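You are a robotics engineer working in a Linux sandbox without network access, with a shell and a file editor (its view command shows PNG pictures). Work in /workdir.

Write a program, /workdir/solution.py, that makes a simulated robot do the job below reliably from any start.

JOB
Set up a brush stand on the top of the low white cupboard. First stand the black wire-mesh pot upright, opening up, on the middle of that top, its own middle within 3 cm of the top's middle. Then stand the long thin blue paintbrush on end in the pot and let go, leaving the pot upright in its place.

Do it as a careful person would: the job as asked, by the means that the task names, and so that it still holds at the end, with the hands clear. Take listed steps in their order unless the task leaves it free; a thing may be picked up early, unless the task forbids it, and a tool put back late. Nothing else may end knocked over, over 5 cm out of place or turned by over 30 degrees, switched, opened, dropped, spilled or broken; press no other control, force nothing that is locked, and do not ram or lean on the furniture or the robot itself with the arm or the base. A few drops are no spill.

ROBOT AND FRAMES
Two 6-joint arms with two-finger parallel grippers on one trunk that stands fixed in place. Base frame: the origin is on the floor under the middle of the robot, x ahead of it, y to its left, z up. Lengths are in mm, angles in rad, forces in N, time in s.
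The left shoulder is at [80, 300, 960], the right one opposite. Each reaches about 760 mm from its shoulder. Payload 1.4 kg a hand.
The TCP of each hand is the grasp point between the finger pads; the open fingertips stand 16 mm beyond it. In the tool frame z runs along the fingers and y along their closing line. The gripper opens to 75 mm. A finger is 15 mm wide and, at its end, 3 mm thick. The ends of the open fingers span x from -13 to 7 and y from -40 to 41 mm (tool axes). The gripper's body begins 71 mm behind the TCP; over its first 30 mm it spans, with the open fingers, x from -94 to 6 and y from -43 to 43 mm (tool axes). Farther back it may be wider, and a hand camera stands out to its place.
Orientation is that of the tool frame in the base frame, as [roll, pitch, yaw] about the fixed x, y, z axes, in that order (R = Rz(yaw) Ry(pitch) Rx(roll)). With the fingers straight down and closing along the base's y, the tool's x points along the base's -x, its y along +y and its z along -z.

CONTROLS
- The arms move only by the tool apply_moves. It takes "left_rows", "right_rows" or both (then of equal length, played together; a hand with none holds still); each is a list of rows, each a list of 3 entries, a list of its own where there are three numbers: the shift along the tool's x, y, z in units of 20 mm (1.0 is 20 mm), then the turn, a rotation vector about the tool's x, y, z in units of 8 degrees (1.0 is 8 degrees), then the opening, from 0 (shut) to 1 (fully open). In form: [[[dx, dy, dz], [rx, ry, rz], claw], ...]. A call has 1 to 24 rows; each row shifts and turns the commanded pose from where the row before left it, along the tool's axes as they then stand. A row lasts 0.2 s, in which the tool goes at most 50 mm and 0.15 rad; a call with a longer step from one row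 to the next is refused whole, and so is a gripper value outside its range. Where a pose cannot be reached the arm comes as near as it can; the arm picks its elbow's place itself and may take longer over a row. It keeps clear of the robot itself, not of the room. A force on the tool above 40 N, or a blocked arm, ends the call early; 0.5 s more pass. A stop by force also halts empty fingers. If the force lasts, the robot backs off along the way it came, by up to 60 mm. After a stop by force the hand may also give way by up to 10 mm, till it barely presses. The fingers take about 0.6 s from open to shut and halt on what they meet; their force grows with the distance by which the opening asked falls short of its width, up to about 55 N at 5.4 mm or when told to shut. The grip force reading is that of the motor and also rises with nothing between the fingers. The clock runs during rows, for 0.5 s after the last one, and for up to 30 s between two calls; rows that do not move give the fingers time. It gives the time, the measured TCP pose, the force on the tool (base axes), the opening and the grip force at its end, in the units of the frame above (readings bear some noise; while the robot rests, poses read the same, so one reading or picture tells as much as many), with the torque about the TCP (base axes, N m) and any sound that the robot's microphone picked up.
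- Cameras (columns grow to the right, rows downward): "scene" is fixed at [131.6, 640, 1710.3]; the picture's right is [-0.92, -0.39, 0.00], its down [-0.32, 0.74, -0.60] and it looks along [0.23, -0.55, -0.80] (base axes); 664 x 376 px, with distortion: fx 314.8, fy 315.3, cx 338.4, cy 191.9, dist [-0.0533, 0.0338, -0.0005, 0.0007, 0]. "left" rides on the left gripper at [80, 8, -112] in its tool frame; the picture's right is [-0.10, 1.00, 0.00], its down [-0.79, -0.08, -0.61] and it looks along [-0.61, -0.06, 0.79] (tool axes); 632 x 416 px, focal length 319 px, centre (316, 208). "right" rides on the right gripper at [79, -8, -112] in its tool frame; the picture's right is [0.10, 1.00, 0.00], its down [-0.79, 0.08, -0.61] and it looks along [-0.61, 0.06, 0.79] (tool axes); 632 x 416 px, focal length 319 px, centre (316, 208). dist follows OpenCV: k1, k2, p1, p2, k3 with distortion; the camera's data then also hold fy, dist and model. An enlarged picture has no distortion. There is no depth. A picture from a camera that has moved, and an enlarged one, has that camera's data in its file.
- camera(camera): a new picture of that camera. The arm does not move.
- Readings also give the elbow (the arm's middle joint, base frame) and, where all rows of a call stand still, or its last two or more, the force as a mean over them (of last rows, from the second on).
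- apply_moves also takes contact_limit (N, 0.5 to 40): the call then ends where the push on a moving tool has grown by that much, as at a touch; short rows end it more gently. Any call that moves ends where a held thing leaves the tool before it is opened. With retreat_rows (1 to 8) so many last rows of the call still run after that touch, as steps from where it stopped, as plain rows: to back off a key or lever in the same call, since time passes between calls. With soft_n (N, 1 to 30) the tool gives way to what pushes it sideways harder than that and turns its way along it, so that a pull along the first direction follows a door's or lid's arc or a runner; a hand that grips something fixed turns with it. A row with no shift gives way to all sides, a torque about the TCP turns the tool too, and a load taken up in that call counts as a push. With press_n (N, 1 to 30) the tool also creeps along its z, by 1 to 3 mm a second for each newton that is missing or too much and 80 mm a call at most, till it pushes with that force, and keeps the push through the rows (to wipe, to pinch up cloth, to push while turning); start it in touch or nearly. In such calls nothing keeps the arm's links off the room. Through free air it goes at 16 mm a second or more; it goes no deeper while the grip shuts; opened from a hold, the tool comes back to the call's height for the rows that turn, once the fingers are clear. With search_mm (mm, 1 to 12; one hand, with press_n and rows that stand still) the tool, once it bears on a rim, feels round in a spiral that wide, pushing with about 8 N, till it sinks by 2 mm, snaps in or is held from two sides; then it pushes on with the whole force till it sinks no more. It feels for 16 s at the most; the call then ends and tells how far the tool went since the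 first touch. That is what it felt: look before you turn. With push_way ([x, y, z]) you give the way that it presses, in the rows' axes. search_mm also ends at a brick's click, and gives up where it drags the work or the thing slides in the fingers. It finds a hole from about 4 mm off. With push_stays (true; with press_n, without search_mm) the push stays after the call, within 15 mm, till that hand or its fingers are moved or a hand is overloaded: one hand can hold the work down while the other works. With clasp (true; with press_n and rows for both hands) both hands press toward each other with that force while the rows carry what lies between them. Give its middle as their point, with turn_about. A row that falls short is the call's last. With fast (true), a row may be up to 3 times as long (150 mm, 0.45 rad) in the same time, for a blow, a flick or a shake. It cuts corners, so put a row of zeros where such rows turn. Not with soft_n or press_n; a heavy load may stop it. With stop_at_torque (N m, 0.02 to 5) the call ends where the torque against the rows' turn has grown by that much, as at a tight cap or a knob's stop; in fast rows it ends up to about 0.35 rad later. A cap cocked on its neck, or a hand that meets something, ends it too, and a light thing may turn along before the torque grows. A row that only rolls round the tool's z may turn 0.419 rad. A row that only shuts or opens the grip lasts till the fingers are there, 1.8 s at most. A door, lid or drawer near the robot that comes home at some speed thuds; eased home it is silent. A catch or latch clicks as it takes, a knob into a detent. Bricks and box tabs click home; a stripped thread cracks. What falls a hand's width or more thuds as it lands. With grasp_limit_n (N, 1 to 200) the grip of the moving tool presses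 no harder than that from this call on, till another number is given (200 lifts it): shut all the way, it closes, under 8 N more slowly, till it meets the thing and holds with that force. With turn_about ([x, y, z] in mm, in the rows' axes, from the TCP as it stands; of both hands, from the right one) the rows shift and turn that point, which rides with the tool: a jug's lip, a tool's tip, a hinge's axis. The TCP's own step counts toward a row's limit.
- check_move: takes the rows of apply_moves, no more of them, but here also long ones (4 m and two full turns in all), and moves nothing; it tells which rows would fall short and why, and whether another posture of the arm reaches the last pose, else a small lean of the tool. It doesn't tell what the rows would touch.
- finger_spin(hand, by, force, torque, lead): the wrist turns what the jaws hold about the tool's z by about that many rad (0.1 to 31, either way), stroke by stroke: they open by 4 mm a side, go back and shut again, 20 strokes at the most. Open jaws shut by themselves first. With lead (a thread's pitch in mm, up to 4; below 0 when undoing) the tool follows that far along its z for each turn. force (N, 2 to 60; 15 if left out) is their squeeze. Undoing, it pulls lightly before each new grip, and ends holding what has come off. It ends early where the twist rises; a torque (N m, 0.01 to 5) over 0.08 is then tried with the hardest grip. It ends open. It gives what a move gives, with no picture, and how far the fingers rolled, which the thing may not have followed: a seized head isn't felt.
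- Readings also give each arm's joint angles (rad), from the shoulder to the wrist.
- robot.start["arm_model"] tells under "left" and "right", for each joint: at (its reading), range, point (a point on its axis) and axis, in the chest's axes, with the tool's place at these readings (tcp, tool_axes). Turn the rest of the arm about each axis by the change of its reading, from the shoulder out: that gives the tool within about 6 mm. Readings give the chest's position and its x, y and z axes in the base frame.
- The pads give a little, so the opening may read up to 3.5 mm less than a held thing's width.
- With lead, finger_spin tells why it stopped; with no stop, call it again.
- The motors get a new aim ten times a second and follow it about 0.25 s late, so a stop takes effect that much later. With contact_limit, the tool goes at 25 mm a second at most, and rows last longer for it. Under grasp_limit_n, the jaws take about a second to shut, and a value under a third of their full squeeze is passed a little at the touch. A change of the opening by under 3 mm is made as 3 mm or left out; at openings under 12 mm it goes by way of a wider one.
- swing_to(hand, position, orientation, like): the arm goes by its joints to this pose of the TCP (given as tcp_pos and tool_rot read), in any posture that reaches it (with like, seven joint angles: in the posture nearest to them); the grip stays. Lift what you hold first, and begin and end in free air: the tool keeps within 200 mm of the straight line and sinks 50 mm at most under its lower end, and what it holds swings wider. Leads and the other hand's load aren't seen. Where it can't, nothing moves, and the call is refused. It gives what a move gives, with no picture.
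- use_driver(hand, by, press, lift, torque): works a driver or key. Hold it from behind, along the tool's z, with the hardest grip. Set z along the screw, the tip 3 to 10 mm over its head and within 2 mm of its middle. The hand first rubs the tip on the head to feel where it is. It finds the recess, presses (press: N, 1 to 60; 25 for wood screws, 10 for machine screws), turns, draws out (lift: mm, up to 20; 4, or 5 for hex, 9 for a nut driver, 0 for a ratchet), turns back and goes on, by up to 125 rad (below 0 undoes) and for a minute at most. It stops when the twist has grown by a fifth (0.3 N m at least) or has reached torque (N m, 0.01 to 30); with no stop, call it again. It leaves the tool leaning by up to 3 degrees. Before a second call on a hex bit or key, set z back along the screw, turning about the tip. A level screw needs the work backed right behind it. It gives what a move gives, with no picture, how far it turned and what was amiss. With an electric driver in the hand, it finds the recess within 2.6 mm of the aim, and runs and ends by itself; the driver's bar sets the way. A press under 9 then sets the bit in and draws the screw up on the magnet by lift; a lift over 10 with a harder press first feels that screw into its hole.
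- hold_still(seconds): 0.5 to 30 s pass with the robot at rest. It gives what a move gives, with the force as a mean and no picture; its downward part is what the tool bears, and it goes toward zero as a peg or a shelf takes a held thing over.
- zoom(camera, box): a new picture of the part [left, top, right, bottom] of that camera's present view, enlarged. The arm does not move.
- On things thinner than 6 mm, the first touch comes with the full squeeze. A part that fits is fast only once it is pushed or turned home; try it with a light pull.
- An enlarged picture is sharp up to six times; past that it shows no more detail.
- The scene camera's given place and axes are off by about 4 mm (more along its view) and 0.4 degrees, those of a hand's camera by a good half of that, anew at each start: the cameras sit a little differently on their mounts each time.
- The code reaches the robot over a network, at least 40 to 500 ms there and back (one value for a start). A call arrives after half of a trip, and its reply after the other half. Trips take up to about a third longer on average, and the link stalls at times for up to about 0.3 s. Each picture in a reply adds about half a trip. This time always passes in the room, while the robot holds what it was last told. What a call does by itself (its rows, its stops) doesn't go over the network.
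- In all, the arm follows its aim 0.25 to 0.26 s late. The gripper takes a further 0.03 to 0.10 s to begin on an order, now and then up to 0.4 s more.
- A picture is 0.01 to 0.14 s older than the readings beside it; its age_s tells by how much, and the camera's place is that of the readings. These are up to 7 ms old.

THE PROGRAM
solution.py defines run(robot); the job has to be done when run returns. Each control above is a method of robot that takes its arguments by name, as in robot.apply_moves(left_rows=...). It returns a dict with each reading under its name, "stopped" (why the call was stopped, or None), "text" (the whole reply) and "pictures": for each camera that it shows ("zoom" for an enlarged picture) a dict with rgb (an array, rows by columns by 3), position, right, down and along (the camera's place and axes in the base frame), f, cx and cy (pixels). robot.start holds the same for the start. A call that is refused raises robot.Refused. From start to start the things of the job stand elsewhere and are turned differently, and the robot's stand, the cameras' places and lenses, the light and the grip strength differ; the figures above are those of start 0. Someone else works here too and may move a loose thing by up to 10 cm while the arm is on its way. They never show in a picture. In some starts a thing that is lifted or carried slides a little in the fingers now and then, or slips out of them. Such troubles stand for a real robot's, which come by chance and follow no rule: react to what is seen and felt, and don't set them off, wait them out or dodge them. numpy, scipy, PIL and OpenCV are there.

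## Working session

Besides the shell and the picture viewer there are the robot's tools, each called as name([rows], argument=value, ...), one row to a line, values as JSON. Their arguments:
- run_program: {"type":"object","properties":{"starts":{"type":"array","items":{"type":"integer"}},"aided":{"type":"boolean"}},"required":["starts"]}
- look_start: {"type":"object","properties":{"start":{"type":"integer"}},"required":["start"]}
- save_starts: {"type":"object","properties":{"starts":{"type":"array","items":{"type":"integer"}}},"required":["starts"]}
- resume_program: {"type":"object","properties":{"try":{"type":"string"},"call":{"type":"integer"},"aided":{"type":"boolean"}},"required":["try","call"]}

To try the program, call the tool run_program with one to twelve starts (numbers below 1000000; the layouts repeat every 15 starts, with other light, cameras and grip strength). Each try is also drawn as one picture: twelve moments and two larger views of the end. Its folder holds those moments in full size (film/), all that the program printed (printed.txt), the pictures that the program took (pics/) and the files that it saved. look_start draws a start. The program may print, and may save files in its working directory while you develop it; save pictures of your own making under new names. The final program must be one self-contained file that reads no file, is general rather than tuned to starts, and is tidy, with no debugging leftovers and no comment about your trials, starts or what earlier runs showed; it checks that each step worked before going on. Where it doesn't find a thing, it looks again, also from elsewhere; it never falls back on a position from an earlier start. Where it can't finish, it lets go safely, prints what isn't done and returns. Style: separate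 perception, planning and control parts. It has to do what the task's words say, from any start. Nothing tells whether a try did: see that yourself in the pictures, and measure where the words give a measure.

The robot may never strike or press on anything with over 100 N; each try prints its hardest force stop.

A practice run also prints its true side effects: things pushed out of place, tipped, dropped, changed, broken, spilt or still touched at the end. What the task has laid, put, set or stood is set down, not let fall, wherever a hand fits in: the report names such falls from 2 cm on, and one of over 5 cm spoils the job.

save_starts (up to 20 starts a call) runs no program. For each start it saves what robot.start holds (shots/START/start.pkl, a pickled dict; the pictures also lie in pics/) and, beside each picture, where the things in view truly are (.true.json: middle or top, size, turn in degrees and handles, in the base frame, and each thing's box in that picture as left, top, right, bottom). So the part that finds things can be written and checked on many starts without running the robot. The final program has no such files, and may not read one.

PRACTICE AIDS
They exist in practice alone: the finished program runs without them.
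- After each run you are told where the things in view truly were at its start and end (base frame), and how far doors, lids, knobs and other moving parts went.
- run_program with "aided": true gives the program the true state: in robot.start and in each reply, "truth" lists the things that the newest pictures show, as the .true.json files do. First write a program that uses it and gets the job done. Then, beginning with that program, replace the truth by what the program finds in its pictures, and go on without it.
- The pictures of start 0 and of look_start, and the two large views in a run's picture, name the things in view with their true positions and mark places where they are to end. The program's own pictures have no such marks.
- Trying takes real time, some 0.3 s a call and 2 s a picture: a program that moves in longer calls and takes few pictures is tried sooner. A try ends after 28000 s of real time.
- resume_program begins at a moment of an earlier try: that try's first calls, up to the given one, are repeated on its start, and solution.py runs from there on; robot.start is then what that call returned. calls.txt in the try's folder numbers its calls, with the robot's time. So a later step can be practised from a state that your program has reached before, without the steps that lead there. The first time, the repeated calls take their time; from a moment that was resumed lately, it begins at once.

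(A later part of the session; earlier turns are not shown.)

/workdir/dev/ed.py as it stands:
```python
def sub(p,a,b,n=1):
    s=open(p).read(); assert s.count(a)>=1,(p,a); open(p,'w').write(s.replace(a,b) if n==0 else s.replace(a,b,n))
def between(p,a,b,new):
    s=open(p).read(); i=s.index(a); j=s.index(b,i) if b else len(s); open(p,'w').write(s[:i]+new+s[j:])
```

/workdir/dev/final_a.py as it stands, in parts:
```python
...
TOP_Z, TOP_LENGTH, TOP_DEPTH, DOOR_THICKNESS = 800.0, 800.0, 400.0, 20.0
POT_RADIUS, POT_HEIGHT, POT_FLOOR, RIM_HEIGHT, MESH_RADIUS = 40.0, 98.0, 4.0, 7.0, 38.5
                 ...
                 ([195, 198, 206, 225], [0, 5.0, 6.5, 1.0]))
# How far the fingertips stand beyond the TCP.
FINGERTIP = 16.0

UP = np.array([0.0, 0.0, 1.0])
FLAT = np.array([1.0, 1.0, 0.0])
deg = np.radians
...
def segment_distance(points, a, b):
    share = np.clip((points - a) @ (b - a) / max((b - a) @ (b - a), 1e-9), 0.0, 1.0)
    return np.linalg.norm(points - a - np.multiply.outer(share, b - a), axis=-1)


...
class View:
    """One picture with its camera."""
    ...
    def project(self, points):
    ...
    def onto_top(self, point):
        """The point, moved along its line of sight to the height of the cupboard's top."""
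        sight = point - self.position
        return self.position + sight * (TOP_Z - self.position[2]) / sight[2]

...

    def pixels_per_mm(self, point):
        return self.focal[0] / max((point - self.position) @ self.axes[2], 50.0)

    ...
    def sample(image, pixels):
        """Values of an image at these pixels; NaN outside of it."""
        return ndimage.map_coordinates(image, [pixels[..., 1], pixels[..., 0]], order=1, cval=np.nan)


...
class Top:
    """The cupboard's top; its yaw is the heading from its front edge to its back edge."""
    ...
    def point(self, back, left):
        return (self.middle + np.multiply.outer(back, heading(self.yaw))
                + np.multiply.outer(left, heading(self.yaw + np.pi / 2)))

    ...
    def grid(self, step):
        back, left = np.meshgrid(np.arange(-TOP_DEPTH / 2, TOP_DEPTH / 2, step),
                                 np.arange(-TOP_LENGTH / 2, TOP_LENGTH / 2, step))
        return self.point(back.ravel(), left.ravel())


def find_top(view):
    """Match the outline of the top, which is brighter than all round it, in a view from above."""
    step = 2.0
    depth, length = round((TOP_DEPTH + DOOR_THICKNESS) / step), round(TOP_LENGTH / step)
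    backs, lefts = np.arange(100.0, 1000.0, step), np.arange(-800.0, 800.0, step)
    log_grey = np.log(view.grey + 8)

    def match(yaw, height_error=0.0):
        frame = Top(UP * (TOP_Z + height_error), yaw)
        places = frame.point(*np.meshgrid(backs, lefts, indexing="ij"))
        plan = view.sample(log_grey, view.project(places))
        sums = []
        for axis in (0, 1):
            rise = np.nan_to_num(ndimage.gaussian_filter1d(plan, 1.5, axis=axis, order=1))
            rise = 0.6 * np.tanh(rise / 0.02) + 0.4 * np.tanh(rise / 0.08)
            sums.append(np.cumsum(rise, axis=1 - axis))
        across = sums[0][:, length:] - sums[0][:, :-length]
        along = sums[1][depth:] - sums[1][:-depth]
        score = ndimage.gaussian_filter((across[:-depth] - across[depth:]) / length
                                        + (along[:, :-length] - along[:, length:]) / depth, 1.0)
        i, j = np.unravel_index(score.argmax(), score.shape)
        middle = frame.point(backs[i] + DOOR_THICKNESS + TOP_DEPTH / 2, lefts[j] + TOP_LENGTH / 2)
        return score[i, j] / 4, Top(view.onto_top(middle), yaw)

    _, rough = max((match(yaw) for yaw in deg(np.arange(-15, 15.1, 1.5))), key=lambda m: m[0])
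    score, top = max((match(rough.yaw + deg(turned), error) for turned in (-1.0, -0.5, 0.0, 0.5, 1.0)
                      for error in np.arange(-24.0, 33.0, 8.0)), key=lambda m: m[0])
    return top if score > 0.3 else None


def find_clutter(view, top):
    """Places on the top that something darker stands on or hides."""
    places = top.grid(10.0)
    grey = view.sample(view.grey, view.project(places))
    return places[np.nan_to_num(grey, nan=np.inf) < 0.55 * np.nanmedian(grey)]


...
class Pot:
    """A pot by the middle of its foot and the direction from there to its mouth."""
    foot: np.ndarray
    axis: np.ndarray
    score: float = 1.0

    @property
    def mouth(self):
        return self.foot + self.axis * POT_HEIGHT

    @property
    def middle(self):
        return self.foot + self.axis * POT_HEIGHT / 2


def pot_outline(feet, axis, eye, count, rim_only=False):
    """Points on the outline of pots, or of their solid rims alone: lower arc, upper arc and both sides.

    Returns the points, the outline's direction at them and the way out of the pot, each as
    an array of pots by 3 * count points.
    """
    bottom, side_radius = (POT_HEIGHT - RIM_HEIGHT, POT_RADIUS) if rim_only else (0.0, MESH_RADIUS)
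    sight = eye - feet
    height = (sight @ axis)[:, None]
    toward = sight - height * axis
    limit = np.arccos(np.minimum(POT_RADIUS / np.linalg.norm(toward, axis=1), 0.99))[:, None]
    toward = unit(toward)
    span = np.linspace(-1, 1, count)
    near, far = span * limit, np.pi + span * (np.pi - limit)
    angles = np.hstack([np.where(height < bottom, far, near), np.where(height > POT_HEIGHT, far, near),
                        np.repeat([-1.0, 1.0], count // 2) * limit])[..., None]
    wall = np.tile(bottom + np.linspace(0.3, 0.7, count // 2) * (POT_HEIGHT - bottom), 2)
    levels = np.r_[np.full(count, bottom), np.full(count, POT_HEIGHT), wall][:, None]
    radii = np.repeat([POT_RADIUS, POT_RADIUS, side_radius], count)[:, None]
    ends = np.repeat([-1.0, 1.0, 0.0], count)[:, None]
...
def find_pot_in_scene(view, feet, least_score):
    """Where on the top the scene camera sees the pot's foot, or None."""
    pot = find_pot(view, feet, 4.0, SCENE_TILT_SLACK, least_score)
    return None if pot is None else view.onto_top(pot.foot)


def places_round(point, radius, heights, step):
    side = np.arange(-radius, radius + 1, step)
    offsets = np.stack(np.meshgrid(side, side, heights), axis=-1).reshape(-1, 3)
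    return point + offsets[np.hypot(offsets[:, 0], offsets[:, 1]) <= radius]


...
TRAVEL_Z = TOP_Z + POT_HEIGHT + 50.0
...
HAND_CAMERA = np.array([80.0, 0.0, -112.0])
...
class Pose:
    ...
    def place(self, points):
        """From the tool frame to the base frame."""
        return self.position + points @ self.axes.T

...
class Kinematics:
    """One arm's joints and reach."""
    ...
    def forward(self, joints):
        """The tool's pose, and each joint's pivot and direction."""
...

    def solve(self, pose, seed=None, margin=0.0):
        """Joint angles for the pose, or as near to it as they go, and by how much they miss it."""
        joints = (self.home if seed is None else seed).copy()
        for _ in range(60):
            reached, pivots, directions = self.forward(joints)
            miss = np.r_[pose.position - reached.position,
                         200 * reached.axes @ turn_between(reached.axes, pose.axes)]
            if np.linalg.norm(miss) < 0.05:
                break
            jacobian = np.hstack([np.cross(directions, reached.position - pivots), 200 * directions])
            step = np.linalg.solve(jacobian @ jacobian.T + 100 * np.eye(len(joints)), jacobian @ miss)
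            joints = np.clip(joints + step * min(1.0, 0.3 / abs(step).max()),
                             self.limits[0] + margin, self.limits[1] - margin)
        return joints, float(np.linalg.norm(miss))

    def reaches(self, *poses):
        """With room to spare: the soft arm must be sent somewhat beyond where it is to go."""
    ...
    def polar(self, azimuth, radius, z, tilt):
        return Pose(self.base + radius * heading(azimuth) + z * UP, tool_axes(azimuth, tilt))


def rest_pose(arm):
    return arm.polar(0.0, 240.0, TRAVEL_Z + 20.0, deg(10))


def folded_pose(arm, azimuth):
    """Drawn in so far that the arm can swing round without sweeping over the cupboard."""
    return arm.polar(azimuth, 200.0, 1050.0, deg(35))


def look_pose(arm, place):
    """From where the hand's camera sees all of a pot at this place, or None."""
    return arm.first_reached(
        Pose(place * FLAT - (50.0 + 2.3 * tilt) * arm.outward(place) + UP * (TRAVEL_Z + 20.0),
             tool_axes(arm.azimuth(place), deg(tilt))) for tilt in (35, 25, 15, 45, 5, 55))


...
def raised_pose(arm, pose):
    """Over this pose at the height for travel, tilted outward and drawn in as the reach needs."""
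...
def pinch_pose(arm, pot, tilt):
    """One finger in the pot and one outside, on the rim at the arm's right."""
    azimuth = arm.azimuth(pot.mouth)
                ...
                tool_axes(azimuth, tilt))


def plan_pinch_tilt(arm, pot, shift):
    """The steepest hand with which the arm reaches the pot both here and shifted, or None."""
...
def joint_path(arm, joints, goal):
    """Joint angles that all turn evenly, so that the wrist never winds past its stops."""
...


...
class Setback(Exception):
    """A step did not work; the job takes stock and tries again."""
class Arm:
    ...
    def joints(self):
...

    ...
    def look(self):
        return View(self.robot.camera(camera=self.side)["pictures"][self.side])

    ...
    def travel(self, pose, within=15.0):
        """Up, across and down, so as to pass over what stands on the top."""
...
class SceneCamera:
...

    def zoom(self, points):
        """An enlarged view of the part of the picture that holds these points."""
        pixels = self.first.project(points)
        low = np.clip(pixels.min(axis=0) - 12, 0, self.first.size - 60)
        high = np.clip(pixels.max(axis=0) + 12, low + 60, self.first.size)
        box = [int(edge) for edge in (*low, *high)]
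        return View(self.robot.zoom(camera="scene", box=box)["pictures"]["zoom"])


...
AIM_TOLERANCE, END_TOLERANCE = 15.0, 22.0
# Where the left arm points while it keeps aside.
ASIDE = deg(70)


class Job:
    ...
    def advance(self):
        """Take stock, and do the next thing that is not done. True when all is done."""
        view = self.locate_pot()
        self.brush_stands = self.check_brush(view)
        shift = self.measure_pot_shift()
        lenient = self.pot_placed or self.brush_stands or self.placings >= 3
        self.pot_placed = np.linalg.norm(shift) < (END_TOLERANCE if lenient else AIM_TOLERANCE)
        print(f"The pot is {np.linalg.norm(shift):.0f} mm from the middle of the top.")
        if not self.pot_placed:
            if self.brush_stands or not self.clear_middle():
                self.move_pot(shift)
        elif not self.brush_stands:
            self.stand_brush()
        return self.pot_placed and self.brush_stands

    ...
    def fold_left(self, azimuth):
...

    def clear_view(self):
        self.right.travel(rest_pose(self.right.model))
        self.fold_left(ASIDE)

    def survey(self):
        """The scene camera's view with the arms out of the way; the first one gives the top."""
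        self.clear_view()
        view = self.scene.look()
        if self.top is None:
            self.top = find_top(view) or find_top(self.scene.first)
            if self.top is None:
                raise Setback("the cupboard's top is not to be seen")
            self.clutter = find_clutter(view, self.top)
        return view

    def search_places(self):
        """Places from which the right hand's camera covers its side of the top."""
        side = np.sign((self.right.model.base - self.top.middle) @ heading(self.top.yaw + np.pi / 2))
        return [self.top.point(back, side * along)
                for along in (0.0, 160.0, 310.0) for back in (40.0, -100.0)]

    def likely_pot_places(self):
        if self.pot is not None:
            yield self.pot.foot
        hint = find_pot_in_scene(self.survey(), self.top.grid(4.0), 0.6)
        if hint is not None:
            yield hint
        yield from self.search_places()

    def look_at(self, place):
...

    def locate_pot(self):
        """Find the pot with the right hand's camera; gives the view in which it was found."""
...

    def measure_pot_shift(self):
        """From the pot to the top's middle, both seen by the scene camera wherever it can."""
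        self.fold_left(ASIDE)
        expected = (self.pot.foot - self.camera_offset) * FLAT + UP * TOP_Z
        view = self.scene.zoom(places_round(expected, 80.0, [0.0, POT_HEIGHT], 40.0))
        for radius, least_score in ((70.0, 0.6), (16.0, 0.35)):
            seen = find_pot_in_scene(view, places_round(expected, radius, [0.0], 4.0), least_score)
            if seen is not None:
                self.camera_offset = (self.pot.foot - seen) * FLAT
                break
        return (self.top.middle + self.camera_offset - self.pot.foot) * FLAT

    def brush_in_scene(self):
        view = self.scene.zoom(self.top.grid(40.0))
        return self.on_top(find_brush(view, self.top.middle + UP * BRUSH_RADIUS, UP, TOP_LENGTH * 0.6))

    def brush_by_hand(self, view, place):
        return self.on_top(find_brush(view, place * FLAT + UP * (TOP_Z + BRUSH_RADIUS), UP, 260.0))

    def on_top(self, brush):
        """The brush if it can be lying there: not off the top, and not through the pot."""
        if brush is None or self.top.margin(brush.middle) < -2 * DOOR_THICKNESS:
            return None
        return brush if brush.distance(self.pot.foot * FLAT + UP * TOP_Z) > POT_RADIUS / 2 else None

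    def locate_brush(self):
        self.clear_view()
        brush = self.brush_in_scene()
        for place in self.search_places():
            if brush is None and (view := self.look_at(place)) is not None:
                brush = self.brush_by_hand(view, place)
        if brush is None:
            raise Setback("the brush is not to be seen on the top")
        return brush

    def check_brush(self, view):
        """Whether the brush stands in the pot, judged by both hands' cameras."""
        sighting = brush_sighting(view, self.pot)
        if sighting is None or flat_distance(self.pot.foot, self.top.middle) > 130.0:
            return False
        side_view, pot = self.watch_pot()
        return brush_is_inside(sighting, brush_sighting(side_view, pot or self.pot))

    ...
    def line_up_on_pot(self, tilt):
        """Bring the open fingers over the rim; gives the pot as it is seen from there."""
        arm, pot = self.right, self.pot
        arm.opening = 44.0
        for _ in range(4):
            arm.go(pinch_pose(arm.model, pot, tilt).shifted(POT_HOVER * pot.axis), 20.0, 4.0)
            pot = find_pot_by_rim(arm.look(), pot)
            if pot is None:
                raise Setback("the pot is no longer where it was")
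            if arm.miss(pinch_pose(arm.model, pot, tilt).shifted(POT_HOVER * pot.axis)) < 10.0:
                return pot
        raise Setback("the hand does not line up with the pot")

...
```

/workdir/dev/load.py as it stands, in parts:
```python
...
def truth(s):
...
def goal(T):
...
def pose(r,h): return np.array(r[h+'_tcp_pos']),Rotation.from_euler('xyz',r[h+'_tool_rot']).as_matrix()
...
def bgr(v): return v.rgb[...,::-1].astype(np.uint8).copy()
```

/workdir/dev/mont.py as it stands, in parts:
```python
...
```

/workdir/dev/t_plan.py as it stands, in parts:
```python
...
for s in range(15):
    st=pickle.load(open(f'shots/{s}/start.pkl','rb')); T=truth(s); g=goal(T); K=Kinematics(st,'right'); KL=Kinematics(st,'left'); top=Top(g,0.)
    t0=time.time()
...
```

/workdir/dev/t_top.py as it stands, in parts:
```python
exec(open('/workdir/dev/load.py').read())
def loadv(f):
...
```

```bash
cd /workdir; python - <<'E'
exec(open('/workdir/dev/load.py').read())
st=pickle.load(open('shots/215/start.pkl','rb'))
K=Kinematics(st,'right'); print(K.pivots,K.directions,K.tool.position,np.degrees(K.limits),sep='\n'); print(list(st.keys()))
ims=[]
for s in [202,207,222,215,239,219,206,218,209,213,211,237]:
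    st=pickle.load(open(f'shots/{s}/start.pkl','rb')); v=View(st['pictures']['scene']); im=bgr(v); g=goal(truth(s))
    for side in('left','right'):
        K=Kinematics(st,side); pose,piv,_=K.forward(K.home)
        chain=np.vstack([piv,pose.position]); 
        for a,b in list(zip(chain,chain[1:]))+[(piv[-1],pose.place(HAND_CAMERA))]:
            for p in np.linspace(a,b,6):
                cv2.circle(im,tuple(int(x) for x in v.project(p)),int(60*v.pixels_per_mm(p)),(255,0,0),1)
    c=Top(g,0.).point(np.array([-220,200,200,-220.]),np.array([-400,-400,400,400.]))
    cv2.polylines(im,[(v.project(c)*16).astype(np.int32)],True,(0,255,0),1,cv2.LINE_AA,4)
    cv2.putText(im,str(s),(5,20),0,0.7,(0,0,255),2); ims.append(im)
cv2.imwrite('pics/mask_dbg.png',np.vstack([np.hstack(ims[i:i+3]) for i in range(0,12,3)]))
E
```

```text
[[  60.2 -299.9  919.1]
 [  80.2 -300.   960. ]
 [ 199.1 -300.5 1195.7]
 [ 441.1 -301.7 1124.6]
 [ 480.5 -301.9 1050.6]
 [ 441.  -301.5 1015.3]]
[[ 0.  0.  1.]
 [ 0.  1.  0.]
 [ 0.  1.  0.]
 [ 0.  1.  0.]
 [-1.  0.  0.]
 [-0.  0. -1.]]
[ 396.9 -300.6  884.4]
[[-148.  -88.    2.  -88.    2. -118.]
 [ 173.  118.  175.   88.  178.  118.]]
['stopped', 'text', 'time_s', 'left_tcp_pos', 'left_tool_rot', 'left_ft_force', 'left_torque', 'left_width', 'left_finger_force', 'left_joint angles', 'left_elbow', 'right_tcp_pos', 'right_tool_rot', 'right_ft_force', 'right_torque', 'right_width', 'right_finger_force', 'right_joint angles', 'right_elbow', 'chest position', 'chest axes', 'pictures', 'arm_model']
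```

View /workdir/pics/mask_dbg.png

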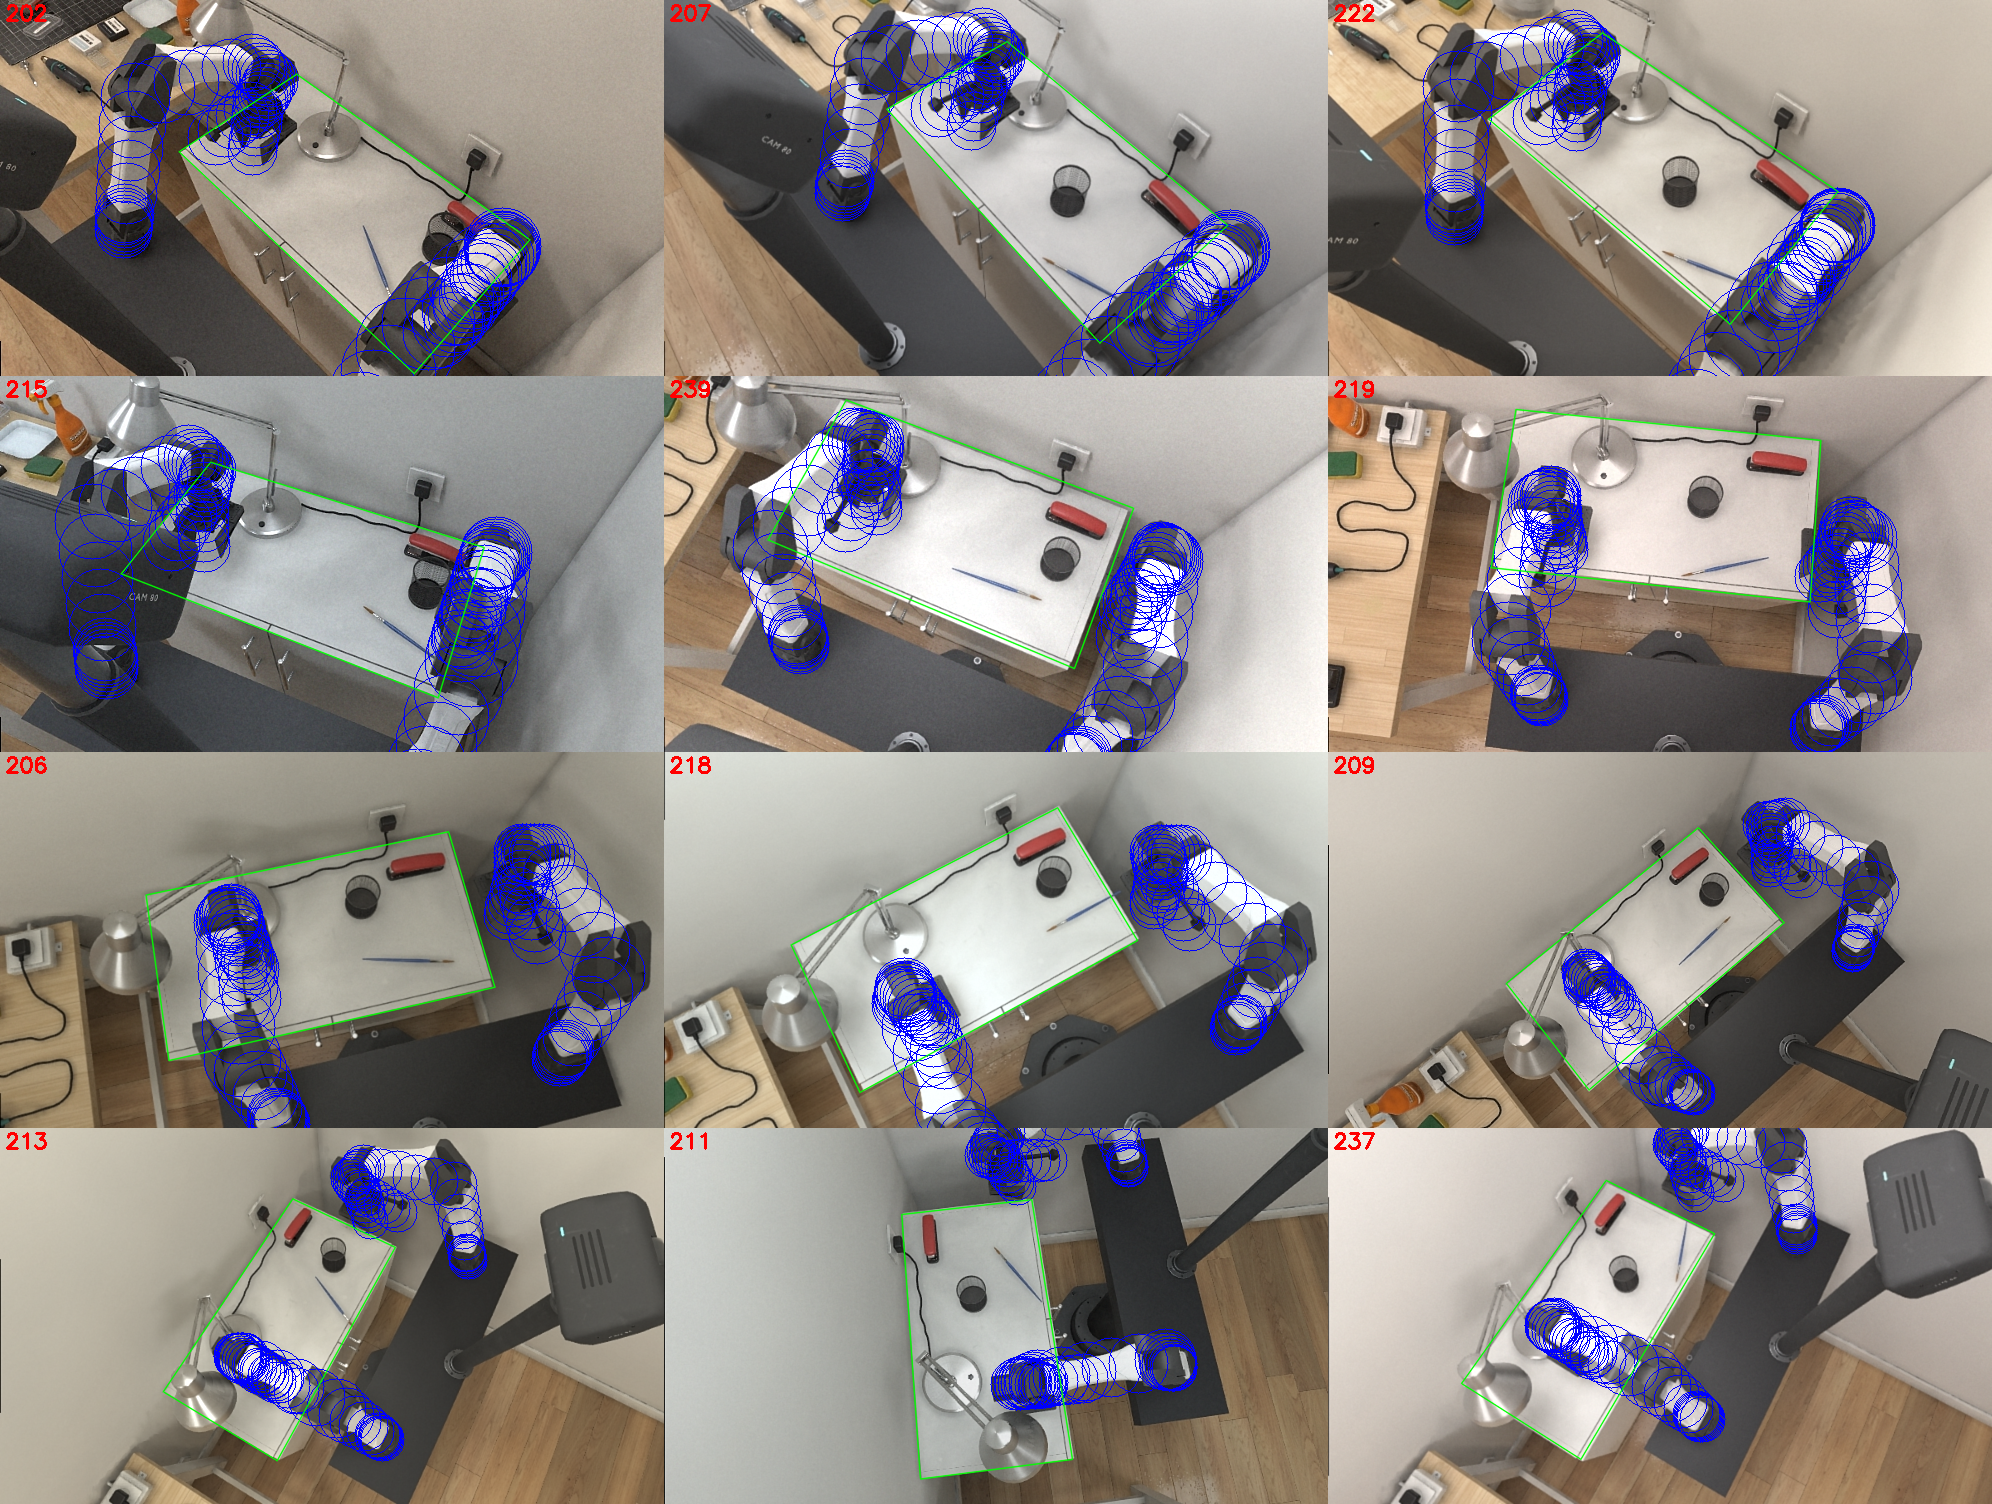

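```bash
cd /workdir; python - <<'E'
exec(open('dev/ed.py').read())
H,V,P,B,L,C,J=['src/%s.py'%n for n in '00_head 10_view 20_pot 30_brush 40_plan 50_control 60_job'.split()]
sub(H,'''# How far the fingertips stand beyond the TCP.
FINGERTIP = 16.0
''','''# How far the fingertips stand beyond the TCP, and the arm's body out from the line through its joints.
FINGERTIP, ARM_RADIUS = 16.0, 72.0
''')
sub(V,'''    def pixels_per_mm(self, point):
''','''    def blanked(self, skeleton):
        """This view with NaN for grey wherever the arms, given as points along them, may show."""
        view = copy(self)
        view.grey = self.grey.copy()
        for point, (column, row) in zip(skeleton, self.project(skeleton)):
            radius = ARM_RADIUS * self.pixels_per_mm(point)
            cv2.circle(view.grey, (int(column), int(row)), int(radius), np.nan, cv2.FILLED)
        return view

    def pixels_per_mm(self, point):
''')
between(V,'def find_top(view):','def find_clutter','''def find_top(views):
    """Match the outline of the top, which is brighter than all round it; None if in doubt.

    The views are those of one camera, and each counts where it is not blanked.
    """
    step = 2.0
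    depth, length = round((TOP_DEPTH + DOOR_THICKNESS) / step), round(TOP_LENGTH / step)
    backs, lefts = np.arange(100.0, 1000.0, step), np.arange(-800.0, 800.0, step)
    log_greys = [np.log(view.grey + 8) for view in views]

    def match(yaw, height_error=0.0):
        """The best score, its lead over any place well apart from there, and the top."""
        frame = Top(UP * (TOP_Z + height_error), yaw)
        pixels = views[0].project(frame.point(*np.meshgrid(backs, lefts, indexing="ij")))
        plans = np.array([View.sample(log_grey, pixels) for log_grey in log_greys])
        sums = []
        for axis in (0, 1):
            rises = ndimage.gaussian_filter1d(plans, 1.5, axis=axis + 1, order=1)
            rise = np.nansum(rises, axis=0) / np.maximum(np.isfinite(rises).sum(axis=0), 1)
            sums.append(np.cumsum(0.6 * np.tanh(rise / 0.02) + 0.4 * np.tanh(rise / 0.08), axis=1 - axis))
        across = sums[0][:, length:] - sums[0][:, :-length]
        along = sums[1][depth:] - sums[1][:-depth]
        scores = ndimage.gaussian_filter((across[:-depth] - across[depth:]) / length
                                         + (along[:, :-length] - along[:, length:]) / depth, 1.0) / 4
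        i, j = np.unravel_index(scores.argmax(), scores.shape)
        rival = scores[np.hypot(*np.ogrid[-i:len(scores) - i, -j:scores.shape[1] - j]) * step > 25.0].max()
        middle = frame.point(backs[i] + DOOR_THICKNESS + TOP_DEPTH / 2, lefts[j] + TOP_LENGTH / 2)
        return scores[i, j], scores[i, j] - rival, Top(views[0].onto_top(middle), yaw)

    *_, rough = max((match(yaw) for yaw in deg(np.arange(-15, 15.1, 1.5))), key=lambda m: m[0])
    score, lead, top = max((match(rough.yaw + deg(turned), error) for turned in (-1.0, -0.5, 0.0, 0.5, 1.0)
                            for error in np.arange(-24.0, 33.0, 8.0)), key=lambda m: m[0])
    print("   top", top.middle.round(1), np.degrees(top.yaw).round(1), round(score, 3), round(lead, 3))  # DEV
    return top if score > 0.3 and lead > 0.05 else None


''')
sub(L,'''    def solve(self, pose, seed=None, margin=0.0):
''','''    def skeleton(self, joints):
        """Points along the arm, from its base to the fingers and the hand's camera."""
        pose, pivots, _ = self.forward(joints)
        chain = np.vstack([pivots, pose.position, pose.place(HAND_CAMERA)])
        return np.linspace(chain[:-1], chain[1:], 9).reshape(-1, 3)

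    def solve(self, pose, seed=None, margin=0.0):
''')
E
cat > dev/t_top2.py <<'E'
exec(open('/workdir/dev/load.py').read())
import re,io,contextlib,os
from multiprocessing import Pool
def loadv(f):
    d=json.load(open(f+'.json')); d['rgb']=cv2.imread(f+'.png')[...,::-1]; return View(d)
st0=pickle.load(open('/workdir/shots/0/start.pkl','rb')); KR,KL=Kinematics(st0,'right'),Kinematics(st0,'left')
home=np.vstack([KR.skeleton(KR.home),KL.skeleton(KL.home)])
rest=np.vstack([KR.skeleton(KR.solve(KR.polar(0.,240.,TRAVEL_Z+20,deg(10)))[0]),KL.skeleton(KL.solve(folded_pose(KL,ASIDE))[0])])
G=[goal(truth(s)) for s in range(15)]
def one(R):
    s=int(re.search(r'(?:start|shots/)(\d+)',R).group(1))
    fs=sorted(glob.glob(R+'/pics/*_scene.png')); vs=[loadv(f[:-4]).blanked(k) for f,k in zip(fs,(home,rest))]
    t=time.time()
    with contextlib.redirect_stdout(io.StringIO()) as o: top=find_top(vs)
    return f'{R[9:]} cam {vs[0].position.round()} n{len(vs)} {time.time()-t:.1f}s err {None if top is None else (top.middle-G[s%15])[:2]} {o.getvalue().strip()}'
dirs=sorted(glob.glob('/workdir/runs/01[023]_*')) if sys.argv[1]=='runs' else sorted(glob.glob('/workdir/shots/2??'))
with Pool(os.cpu_count()) as p:
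    for o in p.imap(one,dirs): print(o,flush=True)
E
nproc; python dev/t_top2.py runs
```

```text
2
runs/010_start16 cam [    4.   581.  1726.] n2 7.1s err [ 3.  4.] top [ 568.  104.  800.] 0.0 0.667 0.228
runs/010_start18 cam [  218.   826.  1643.] n2 7.0s err [ 3.  0.] top [ 518.  100.  800.] 0.0 0.702 0.279
runs/010_start19 cam [  505.   791.  1691.] n2 7.3s err [ 4.9  4.2] top [ 519.9  104.2  800. ] 0.0 0.765 0.341
runs/010_start20 cam [  598.  1052.  1916.] n2 6.0s err [-7. -2.] top [ 508.   98.  800.] 0.0 0.791 0.343
runs/010_start21 cam [  139.   935.  2036.] n2 6.5s err [  5.3 -23.1] top [ 470.3   76.9  800. ] 0.0 0.751 0.317
runs/010_start22 cam [  472.   725.  1756.] n2 7.4s err [ 3.4 -3.3] top [ 518.4   96.7  800. ] 0.0 0.799 0.311
runs/010_start24 cam [  385.   771.  1732.] n2 5.9s err [-4.3 -6.9] top [ 560.7   93.1  800. ] 0.5 0.774 0.273
runs/010_start25 cam [  175.   649.  1757.] n2 6.3s err [-1. -2.] top [ 514.   48.  800.] 0.0 0.654 0.238
runs/010_start26 cam [ 103.  -79. 2276.] n2 6.9s err [-9.  8.] top [ 456.  158.  800.] 0.0 0.807 0.292
runs/010_start27 cam [  555.  1007.  1985.] n2 7.1s err [-13.7  -0.4] top [ 501.3  149.6  800. ] -0.5 0.813 0.355
runs/010_start28 cam [  335.   639.  1801.] n2 7.6s err [ 2.   1.8] top [ 517.    51.8  800. ] 0.5 0.79 0.272
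runs/010_start29 cam [  202.   924.  2026.] n2 7.1s err [  5.  10.] top [ 470.  160.  800.] 0.0 0.831 0.331
runs/012_start30 cam [ -17. -335. 1701.] n2 7.7s err [ 1.  8.] top [ 516.  108.  800.] 0.0 0.588 0.163
runs/012_start32 cam [  487.   682.  1790.] n2 8.6s err [ 1.  0.] top [ 566.  100.  800.] 0.0 0.767 0.282
runs/012_start34 cam [  564.  1421.  2114.] n2 7.2s err [ 5.  0.] top [ 520.  100.  800.] 0.0 0.68 0.248
runs/012_start36 cam [  170.   849.  1625.] n2 6.3s err [  6.  -12.7] top [ 471.    87.3  800. ] 0.5 0.689 0.25
runs/012_start37 cam [-317. 1166. 2137.] n2 5.9s err [-4.9 16.6] top [ 510.1  116.6  800. ] 0.0 0.686 0.195
runs/012_start38 cam [  601.   856.  1606.] n2 6.6s err [ 1.  4.] top [ 566.  154.  800.] 0.0 0.799 0.324
runs/012_start41 cam [  510.   708.  1760.] n2 6.5s err [ -7.9 -19.6] top [ 457.1  130.4  800. ] 0.0 0.783 0.265
runs/012_start42 cam [  580.   800.  1683.] n2 6.6s err [ 8.5 -5.9] top [ 523.5  144.1  800. ] 0.0 0.694 0.291
runs/012_start43 cam [  423.   664.  1785.] n2 6.0s err [-5.4 -5.6] top [ 509.6   44.4  800. ] 0.5 0.748 0.299
runs/012_start44 cam [-272. 1084. 2256.] n2 6.3s err [-3.  -9.2] top [ 462.   140.8  800. ] 0.0 0.736 0.254
runs/012_start47 cam [  589.   696.  1773.] n2 6.2s err [-5.  2.] top [ 560.  102.  800.] 0.0 0.807 0.295
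runs/012_start49 cam [  412.   664.  1806.] n2 6.2s err [ 7.9 -4.5] top [ 522.9   95.5  800. ] 0.0 0.747 0.272
runs/013_start100 cam [   57.   976.  1905.] n2 6.0s err [ 11.4 -21.2] top [ 526.4   28.8  800. ] 0.5 0.723 0.254
runs/013_start101 cam [  355.  1257.  2293.] n2 7.2s err [ 1.6 -6. ] top [ 466.6  144.   800. ] 0.0 0.775 0.314
runs/013_start102 cam [  328.   748.  1753.] n2 6.1s err [-5. -4.] top [ 510.  146.  800.] 0.0 0.76 0.293
runs/013_start103 cam [  156.   746.  1663.] n2 6.2s err [ 5.  6.] top [ 520.   56.  800.] 0.0 0.759 0.279
runs/013_start104 cam [  528.   693.  1765.] n2 5.8s err [ 1. -4.] top [ 466.  146.  800.] 0.0 0.77 0.288
runs/013_start105 cam [  152.   649.  1717.] n2 7.3s err [14.3 -4.8] top [ 529.3   95.2  800. ] 0.0 0.761 0.281
runs/013_start106 cam [   64.   526.  1797.] n2 6.9s err [-3.   0.6] top [ 562.   100.6  800. ] 0.0 0.799 0.255
runs/013_start107 cam [  594.  1106.  1862.] n2 6.7s err [ 7. -4.] top [ 572.   96.  800.] 0.0 0.75 0.335
runs/013_start108 cam [  361.   188.  1990.] n2 7.2s err [-4.   4.6] top [ 511.   104.6  800. ] 0.0 0.717 0.29
runs/013_start109 cam [  -0. 1160. 2299.] n2 6.3s err [-3.  8.] top [ 512.  108.  800.] 0.0 0.767 0.294
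runs/013_start110 cam [-111. -237. 1749.] n2 8.2s err None top [ 516.9  101.5  800. ] -0.5 0.374 0.027
runs/013_start111 cam [  496.   829.  1664.] n2 6.8s err [ -4.5 -12.9] top [ 460.5   87.1  800. ] -0.5 0.735 0.331
```

```bash
cd /workdir; python dev/t_top2.py shots
```

```text
shots/200 cam [   98.   957.  1963.] n1 5.2s err [  4.7 -16.5] top [ 519.7   83.5  800. ] -0.5 0.545 0.22
shots/201 cam [  114.   864.  2088.] n1 5.9s err [  7.5 -17.7] top [ 472.5   82.3  800. ] 0.0 0.573 0.241
shots/202 cam [  22. -362. 1766.] n1 5.8s err None top [ 513.5  286.5  800. ] 0.5 0.337 0.029
shots/203 cam [  627.  1508.  1994.] n1 6.3s err [-11.1 -18.5] top [ 553.9  131.5  800. ] -0.5 0.554 0.186
shots/204 cam [  460.  1301.  2272.] n1 5.8s err [  2.2 -17.2] top [ 567.2   82.8  800. ] 0.0 0.549 0.207
shots/205 cam [  157.   655.  1746.] n1 5.1s err [ 1.  8.] top [ 516.   58.  800.] 0.0 0.503 0.207
shots/206 cam [  174.   155.  1949.] n1 5.1s err [ 1.  4.] top [ 466.  154.  800.] 0.0 0.687 0.26
shots/207 cam [ -11. -317. 1768.] n1 6.3s err None top [ 516.  238.  800.] 0.0 0.328 0.003
shots/208 cam [  494.  1049.  1898.] n1 5.9s err [-5.  6.] top [ 510.   56.  800.] 0.0 0.587 0.244
shots/209 cam [  311.   186.  1963.] n1 5.6s err [-3.  6.] top [ 462.  156.  800.] 0.0 0.734 0.294
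shots/210 cam [  129.   530.  1787.] n1 5.2s err [13.4 -2.9] top [ 528.4   97.1  800. ] 0.5 0.583 0.192
shots/211 cam [  522.   369.  1956.] n1 6.0s err [-4.7 -1.9] top [ 560.3   98.1  800. ] 0.0 0.704 0.297
shots/212 cam [  242.   612.  1798.] n1 5.3s err [ 13.7   8. ] top [ 578.7  108.   800. ] 0.0 0.569 0.213
shots/213 cam [  176.   335.  1936.] n1 6.5s err [-4.6 -3.7] top [ 510.4   96.3  800. ] 0.0 0.614 0.238
shots/214 cam [  582.   781.  1692.] n1 5.4s err [  0.4 -16.3] top [ 515.4   83.7  800. ] 0.0 0.584 0.248
shots/215 cam [ -91. -238. 1763.] n1 7.2s err None top [ 513.9  244.5  800. ] 0.5 0.349 0.024
shots/216 cam [-283. 1225. 2170.] n1 5.9s err [ 22.5 -16. ] top [ 487.5   84.   800. ] 0.0 0.534 0.167
shots/217 cam [  411.  1336.  2214.] n1 6.3s err [ 2.2 -8.1] top [ 517.2   91.9  800. ] 0.0 0.569 0.199
shots/218 cam [  327.   158.  1950.] n1 5.4s err [-0.2 -7.1] top [ 564.8  142.9  800. ] 0.5 0.69 0.267
shots/219 cam [  244.    46.  1978.] n1 5.1s err [ 2.6  1.2] top [ 567.6  101.2  800. ] 0.0 0.482 0.109
shots/220 cam [ -14.  843. 1998.] n1 5.4s err [-5. -4.] top [ 510.   46.  800.] 0.0 0.552 0.18
shots/221 cam [  421.   801.  1686.] n1 5.9s err [ 2.6  1.9] top [ 467.6  151.9  800. ] 0.0 0.662 0.251
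shots/222 cam [  33. -307. 1796.] n1 5.1s err None top [ 508.2  134.5  800. ] 0.0 0.32 0.0
shots/223 cam [  582.   614.  1806.] n1 5.7s err [-0.5  0.5] top [ 514.5   50.5  800. ] 0.0 0.603 0.211
shots/224 cam [-234. 1095. 2270.] n1 5.6s err [ 7.  2.] top [ 472.  152.  800.] 0.0 0.581 0.161
shots/225 cam [ -32.  654. 2073.] n1 5.4s err [ 17.6   3.2] top [ 532.6  103.2  800. ] 0.5 0.66 0.273
shots/226 cam [  438.   776.  1720.] n1 6.0s err [-3.9 -5.9] top [ 561.1   94.1  800. ] 0.0 0.563 0.204
shots/227 cam [  113.   536.  1793.] n1 4.9s err [-4.5 -2.4] top [ 560.5   97.6  800. ] -0.5 0.588 0.215
shots/228 cam [  164.  1103.  1851.] n1 5.7s err [-5.  0.] top [ 510.  100.  800.] 0.0 0.461 0.188
shots/229 cam [  366.   714.  1767.] n1 4.6s err [ 0.2 -7.1] top [ 515.2   92.9  800. ] 0.0 0.598 0.134
shots/230 cam [  550.   910.  2054.] n1 6.4s err [10.  -4.6] top [ 525.    95.4  800. ] 0.5 0.608 0.292
shots/231 cam [-151.  964. 1900.] n1 5.3s err [-2.1 -4. ] top [ 462.9   96.   800. ] -0.5 0.555 0.187
shots/232 cam [  480.   808.  1677.] n1 5.8s err [ 10.1   2.6] top [ 525.1  102.6  800. ] 0.5 0.561 0.241
shots/233 cam [  342.  1107.  1853.] n1 4.5s err [-11.4  -3.3] top [ 553.6  146.7  800. ] 0.0 0.515 0.202
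shots/234 cam [  471.   733.  1770.] n1 5.2s err [  7.  -10.3] top [ 572.    89.7  800. ] 0.5 0.634 0.251
shots/235 cam [  450.   647.  1795.] n1 4.4s err [-7. -2.] top [ 508.   48.  800.] 0.0 0.6 0.205
shots/236 cam [-117.  789. 1486.] n1 4.7s err [-3.  0.] top [ 462.  150.  800.] 0.0 0.449 0.159
shots/237 cam [  122.   374.  1906.] n1 4.3s err [-9.  6.] top [ 506.  156.  800.] 0.0 0.715 0.251
shots/238 cam [   44.  1170.  2287.] n1 5.2s err [ 15.6 -12.1] top [ 530.6   37.9  800. ] 0.0 0.552 0.184
shots/239 cam [ 141. -117. 1904.] n1 5.8s err [-7.9 10. ] top [ 457.1  160.   800. ] -0.5 0.506 0.181
```

```bash
cd /workdir; python - <<'E'
exec(open('dev/ed.py').read())
H,V,P,B,L,C,J=['src/%s.py'%n for n in '00_head 10_view 20_pot 30_brush 40_plan 50_control 60_job'.split()]
sub(V,'lead > 0.05','lead > 0.1')
sub(V,'''            sums.append(np.cumsum(0.6 * np.tanh(rise / 0.02) + 0.4 * np.tanh(rise / 0.08), axis=1 - axis))
''','''            rise = 0.6 * np.tanh(rise / 0.02) + 0.4 * np.tanh(rise / 0.08)
            sums.append(np.cumsum(rise, axis=1 - axis))
''')
sub(V,'''        rival = scores[np.hypot(*np.ogrid[-i:len(scores) - i, -j:scores.shape[1] - j]) * step > 25.0].max()
''','''        rows, columns = np.indices(scores.shape, sparse=True)
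        rival = scores[np.hypot(rows - i, columns - j) * step > 25.0].max()
''')
sub(V,'''    score, lead, top = max((match(rough.yaw + deg(turned), error) for turned in (-1.0, -0.5, 0.0, 0.5, 1.0)
                            for error in np.arange(-24.0, 33.0, 8.0)), key=lambda m: m[0])
''','''    score, lead, top = max((match(yaw, error) for yaw in rough.yaw + deg(np.linspace(-1, 1, 5))
                            for error in np.arange(-24.0, 33.0, 8.0)), key=lambda m: m[0])
''')
between(V,'def find_clutter',None,'''def find_clutter(views, top):
    """Places on the top that something darker stands on or hides, wherever they are not blanked."""
    places = top.grid(10.0)
    grey = np.fmax.reduce([view.sample(view.grey, view.project(places)) for view in views])
    return places[np.nan_to_num(grey, nan=np.inf) < 0.55 * np.nanmedian(grey)]
''')
sub(L,'''def rest_pose(arm):
    return arm.polar(0.0, 240.0, TRAVEL_Z + 20.0, deg(10))
''','''def rest_pose(arm, azimuth):
    return arm.polar(azimuth, 240.0, TRAVEL_Z + 20.0, deg(10))
''')
sub(C,'''    @property
    def height(self):
''','''    @property
    def skeleton(self):
        return self.model.skeleton(self.joints)

    @property
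    def height(self):
''')
sub(C,'''    def zoom(self, points):
''','''    def sees_past(self, skeleton, point):
        """Whether the arms, given as points along them, leave a pot at this point in sight."""
        return segment_distance(skeleton, self.first.position, point).min() > ARM_RADIUS + POT_RADIUS / 2

    def zoom(self, points):
''')
sub(J,'''# Where the left arm points while it keeps aside.
ASIDE = deg(70)
''','''# Where the right and the left arm point while they keep out of the way: as a rule, and otherwise.
AHEAD, ASIDE = 0.0, deg(70)
PARKINGS = ((AHEAD, ASIDE), (deg(50), AHEAD))
''')
sub(J,'''        view = self.locate_pot()
        self.brush_stands''','''        if self.top is None:
            self.locate_top()
        view = self.locate_pot()
        self.brush_stands''')
between(J,'    def clear_view(self):','    def search_places','''    @property
    def skeleton(self):
        return np.vstack([self.right.skeleton, self.left.skeleton])

    def park(self, right=AHEAD, left=ASIDE):
        self.right.travel(rest_pose(self.right.model, right))
        self.fold_left(left)

    def uncover(self, point):
        """Take the arms out of the scene camera's line of sight to the point; tells whether they are."""
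        self.fold_left(ASIDE)
        for parking in PARKINGS:
            if not self.scene.sees_past(self.skeleton, point):
                self.park(*parking)
        return self.scene.sees_past(self.skeleton, point)

    def locate_top(self):
        """Find the top in the scene camera's views with the arms in different places."""
        views = []
        for parking in reversed(PARKINGS):
            self.park(*parking)
            views.append(self.scene.look().blanked(self.skeleton))
        self.top = find_top(views)
        if self.top is None:
            raise Setback("the cupboard's top is not to be seen")
        self.clutter = find_clutter(views, self.top)

''')
sub(J,'''        hint = find_pot_in_scene(self.survey(), self.top.grid(4.0), 0.6)
        if hint is not None:
            yield hint
''','''        for parking in PARKINGS:
            self.park(*parking)
            hint = find_pot_in_scene(self.scene.look(), self.top.grid(4.0), 0.6)
            if hint is not None:
                yield hint
''')
between(J,'    def measure_pot_shift(self):','    def brush_in_scene','''    def measure_pot_shift(self):
        """From the pot to the top's middle, both seen by the scene camera wherever it can."""
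        seen = self.pot_in_scene((self.pot.foot - self.camera_offset) * FLAT + UP * TOP_Z)
        if seen is not None:
            print("   scene", (seen - self.top.middle).round(1), "offset", ((self.pot.foot - seen) * FLAT).round(1))  # DEV
            self.camera_offset = (self.pot.foot - seen) * FLAT
        return (self.top.middle + self.camera_offset - self.pot.foot) * FLAT

    def pot_in_scene(self, expected):
        """The pot's foot near this place; close to it, a partly hidden pot will do."""
        if not self.uncover(expected + UP * POT_HEIGHT / 2):
            return None
        view = self.scene.zoom(places_round(expected, 80.0, [0.0, POT_HEIGHT], 40.0))
        seen = find_pot_in_scene(view, places_round(expected, 70.0, [0.0], 4.0), 0.6)
        if seen is None:
            seen = find_pot_in_scene(view, places_round(expected, 16.0, [0.0], 4.0), 0.35)
        return seen

''')
between(J,'    def locate_brush(self):','    def check_brush','''    def locate_brush(self):
        for parking in PARKINGS:
            self.park(*parking)
            if brush := self.brush_in_scene():
                return brush
        for place in self.search_places():
            if brush := self.look_for_brush(place):
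                return brush
        raise Setback("the brush is not to be seen on the top")

''')
sub(J,'''    def on_top(self, brush):
''','''    def look_for_brush(self, place):
        view = self.look_at(place)
        return view and self.brush_by_hand(view, place)

    def on_top(self, brush):
''')
sub(J,'''        brush = self.brush_in_scene()
        if brush is None or brush.distance''','''        brush = self.brush_in_scene() or self.look_for_brush(self.top.middle)
        if brush is None or brush.distance''')
sub(J,'''        arm.opening = 44.0
        for _ in range(4):
''','''        arm.opening = 44.0
        arm.travel(raised_pose(arm.model, pinch_pose(arm.model, pot, tilt)))
        for _ in range(4):
''')
sub(J,'''        self.clear_view()


def run''','''        self.park()


def run''')
E
grep -n "clear_view\|survey" src/*.py; cat > dev/t_park.py <<'E'
exec(open('/workdir/dev/load.py').read())
import re
st0=pickle.load(open('/workdir/shots/0/start.pkl','rb')); KR,KL=Kinematics(st0,'right'),Kinematics(st0,'left')
sk=lambda K,p:K.skeleton(K.solve(p)[0])
parks=[np.vstack([sk(KR,rest_pose(KR,r)),sk(KL,folded_pose(KL,l))]) for r,l in PARKINGS]
print([KR.reaches(rest_pose(KR,r)) for r,l in PARKINGS])
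T=[truth(s) for s in range(15)]; G=[goal(t) for t in T]
rows={}
for f in glob.glob('/workdir/runs/*/pics/000_scene.json')+glob.glob('/workdir/shots/*/pics/000_scene.json'):
    rows[int(re.search(r'(?:start|shots/)(\d+)',f).group(1))]=np.array(json.load(open(f))['position'])
n=0
for s in sorted(rows,key=lambda s:rows[s][1]):
    out=[]
    for p in (np.array(T[s%15]['pen pot']['centre']),G[s%15]+49*UP):
        look=np.vstack([sk(KR,look_pose(KR,p)),sk(KL,folded_pose(KL,ASIDE))])
        out.append([round(segment_distance(k,rows[s],p).min()) for k in [look]+parks])
    if min(o[0] for o in out)<=92: print(s,rows[s].round(),out); n+=1
print(n,len(rows))
# lowest fingertip on the swings to the pot
for s in range(15):
    pot=Pot(np.array(T[s]['pen pot']['centre'])-49*UP,UP); tilt=plan_pinch_tilt(KR,pot,(G[s]-pot.foot)*FLAT); goalp=raised_pose(KR,pinch_pose(KR,pot,tilt))
    lows=[]
    for a in [rest_pose(KR,0.),rest_pose(KR,deg(50)),look_pose(KR,pot.foot),look_pose(KR,G[s])]:
        lows.append(round(min(KR.forward(j)[0].position[2] for j in joint_path(KR,KR.solve(a)[0],goalp))))
    print(s,lows,(goalp.position-pinch_pose(KR,pot,tilt).position).round())
E
python dev/t_park.py
```

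```text
[True, True]
202 [  22. -362. 1766.] [[15, 59, 170], [5, 193, 92]]
30 [ -17. -335. 1701.] [[3, 93, 121], [5, 190, 63]]
207 [ -11. -317. 1768.] [[9, 179, 55], [8, 235, 96]]
222 [  33. -307. 1796.] [[4, 189, 75], [4, 247, 116]]
215 [ -91. -238. 1763.] [[25, 84, 100], [32, 248, 77]]
110 [-111. -237. 1749.] [[25, 84, 91], [33, 246, 71]]
239 [ 141. -117. 1904.] [[82, 170, 131], [40, 348, 182]]
26 [ 103.  -79. 2276.] [[79, 304, 190], [72, 362, 218]]
13 [   53.    32.  1931.] [[85, 263, 177], [91, 346, 175]]
219 [  244.    46.  1978.] [[105, 327, 236], [90, 403, 273]]
236 [-117.  789. 1486.] [[26, 26, 30], [53, 53, 52]]
11 91
0 [948, 948, 948, 948] [  0.   0.  54.]
1 [948, 948, 948, 948] [  0.   0.  54.]
2 [945, 945, 948, 948] [  0.   0.  54.]
3 [946, 946, 948, 948] [  0.   0.  54.]
4 [948, 948, 948, 948] [  0.   0.  54.]
5 [948, 948, 948, 948] [  0.   0.  54.]
6 [945, 945, 948, 948] [  0.   0.  54.]
7 [948, 948, 948, 948] [  0.   0.  54.]
8 [946, 946, 948, 948] [  0.   0.  54.]
9 [948, 948, 948, 948] [  0.   0.  54.]
10 [945, 945, 948, 948] [  0.   0.  54.]
11 [948, 948, 948, 948] [  0.   0.  54.]
12 [948, 948, 948, 948] [  0.   0.  54.]
13 [948, 948, 948, 948] [  0.   0.  54.]
14 [946, 946, 948, 948] [  0.   0.  54.]
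```

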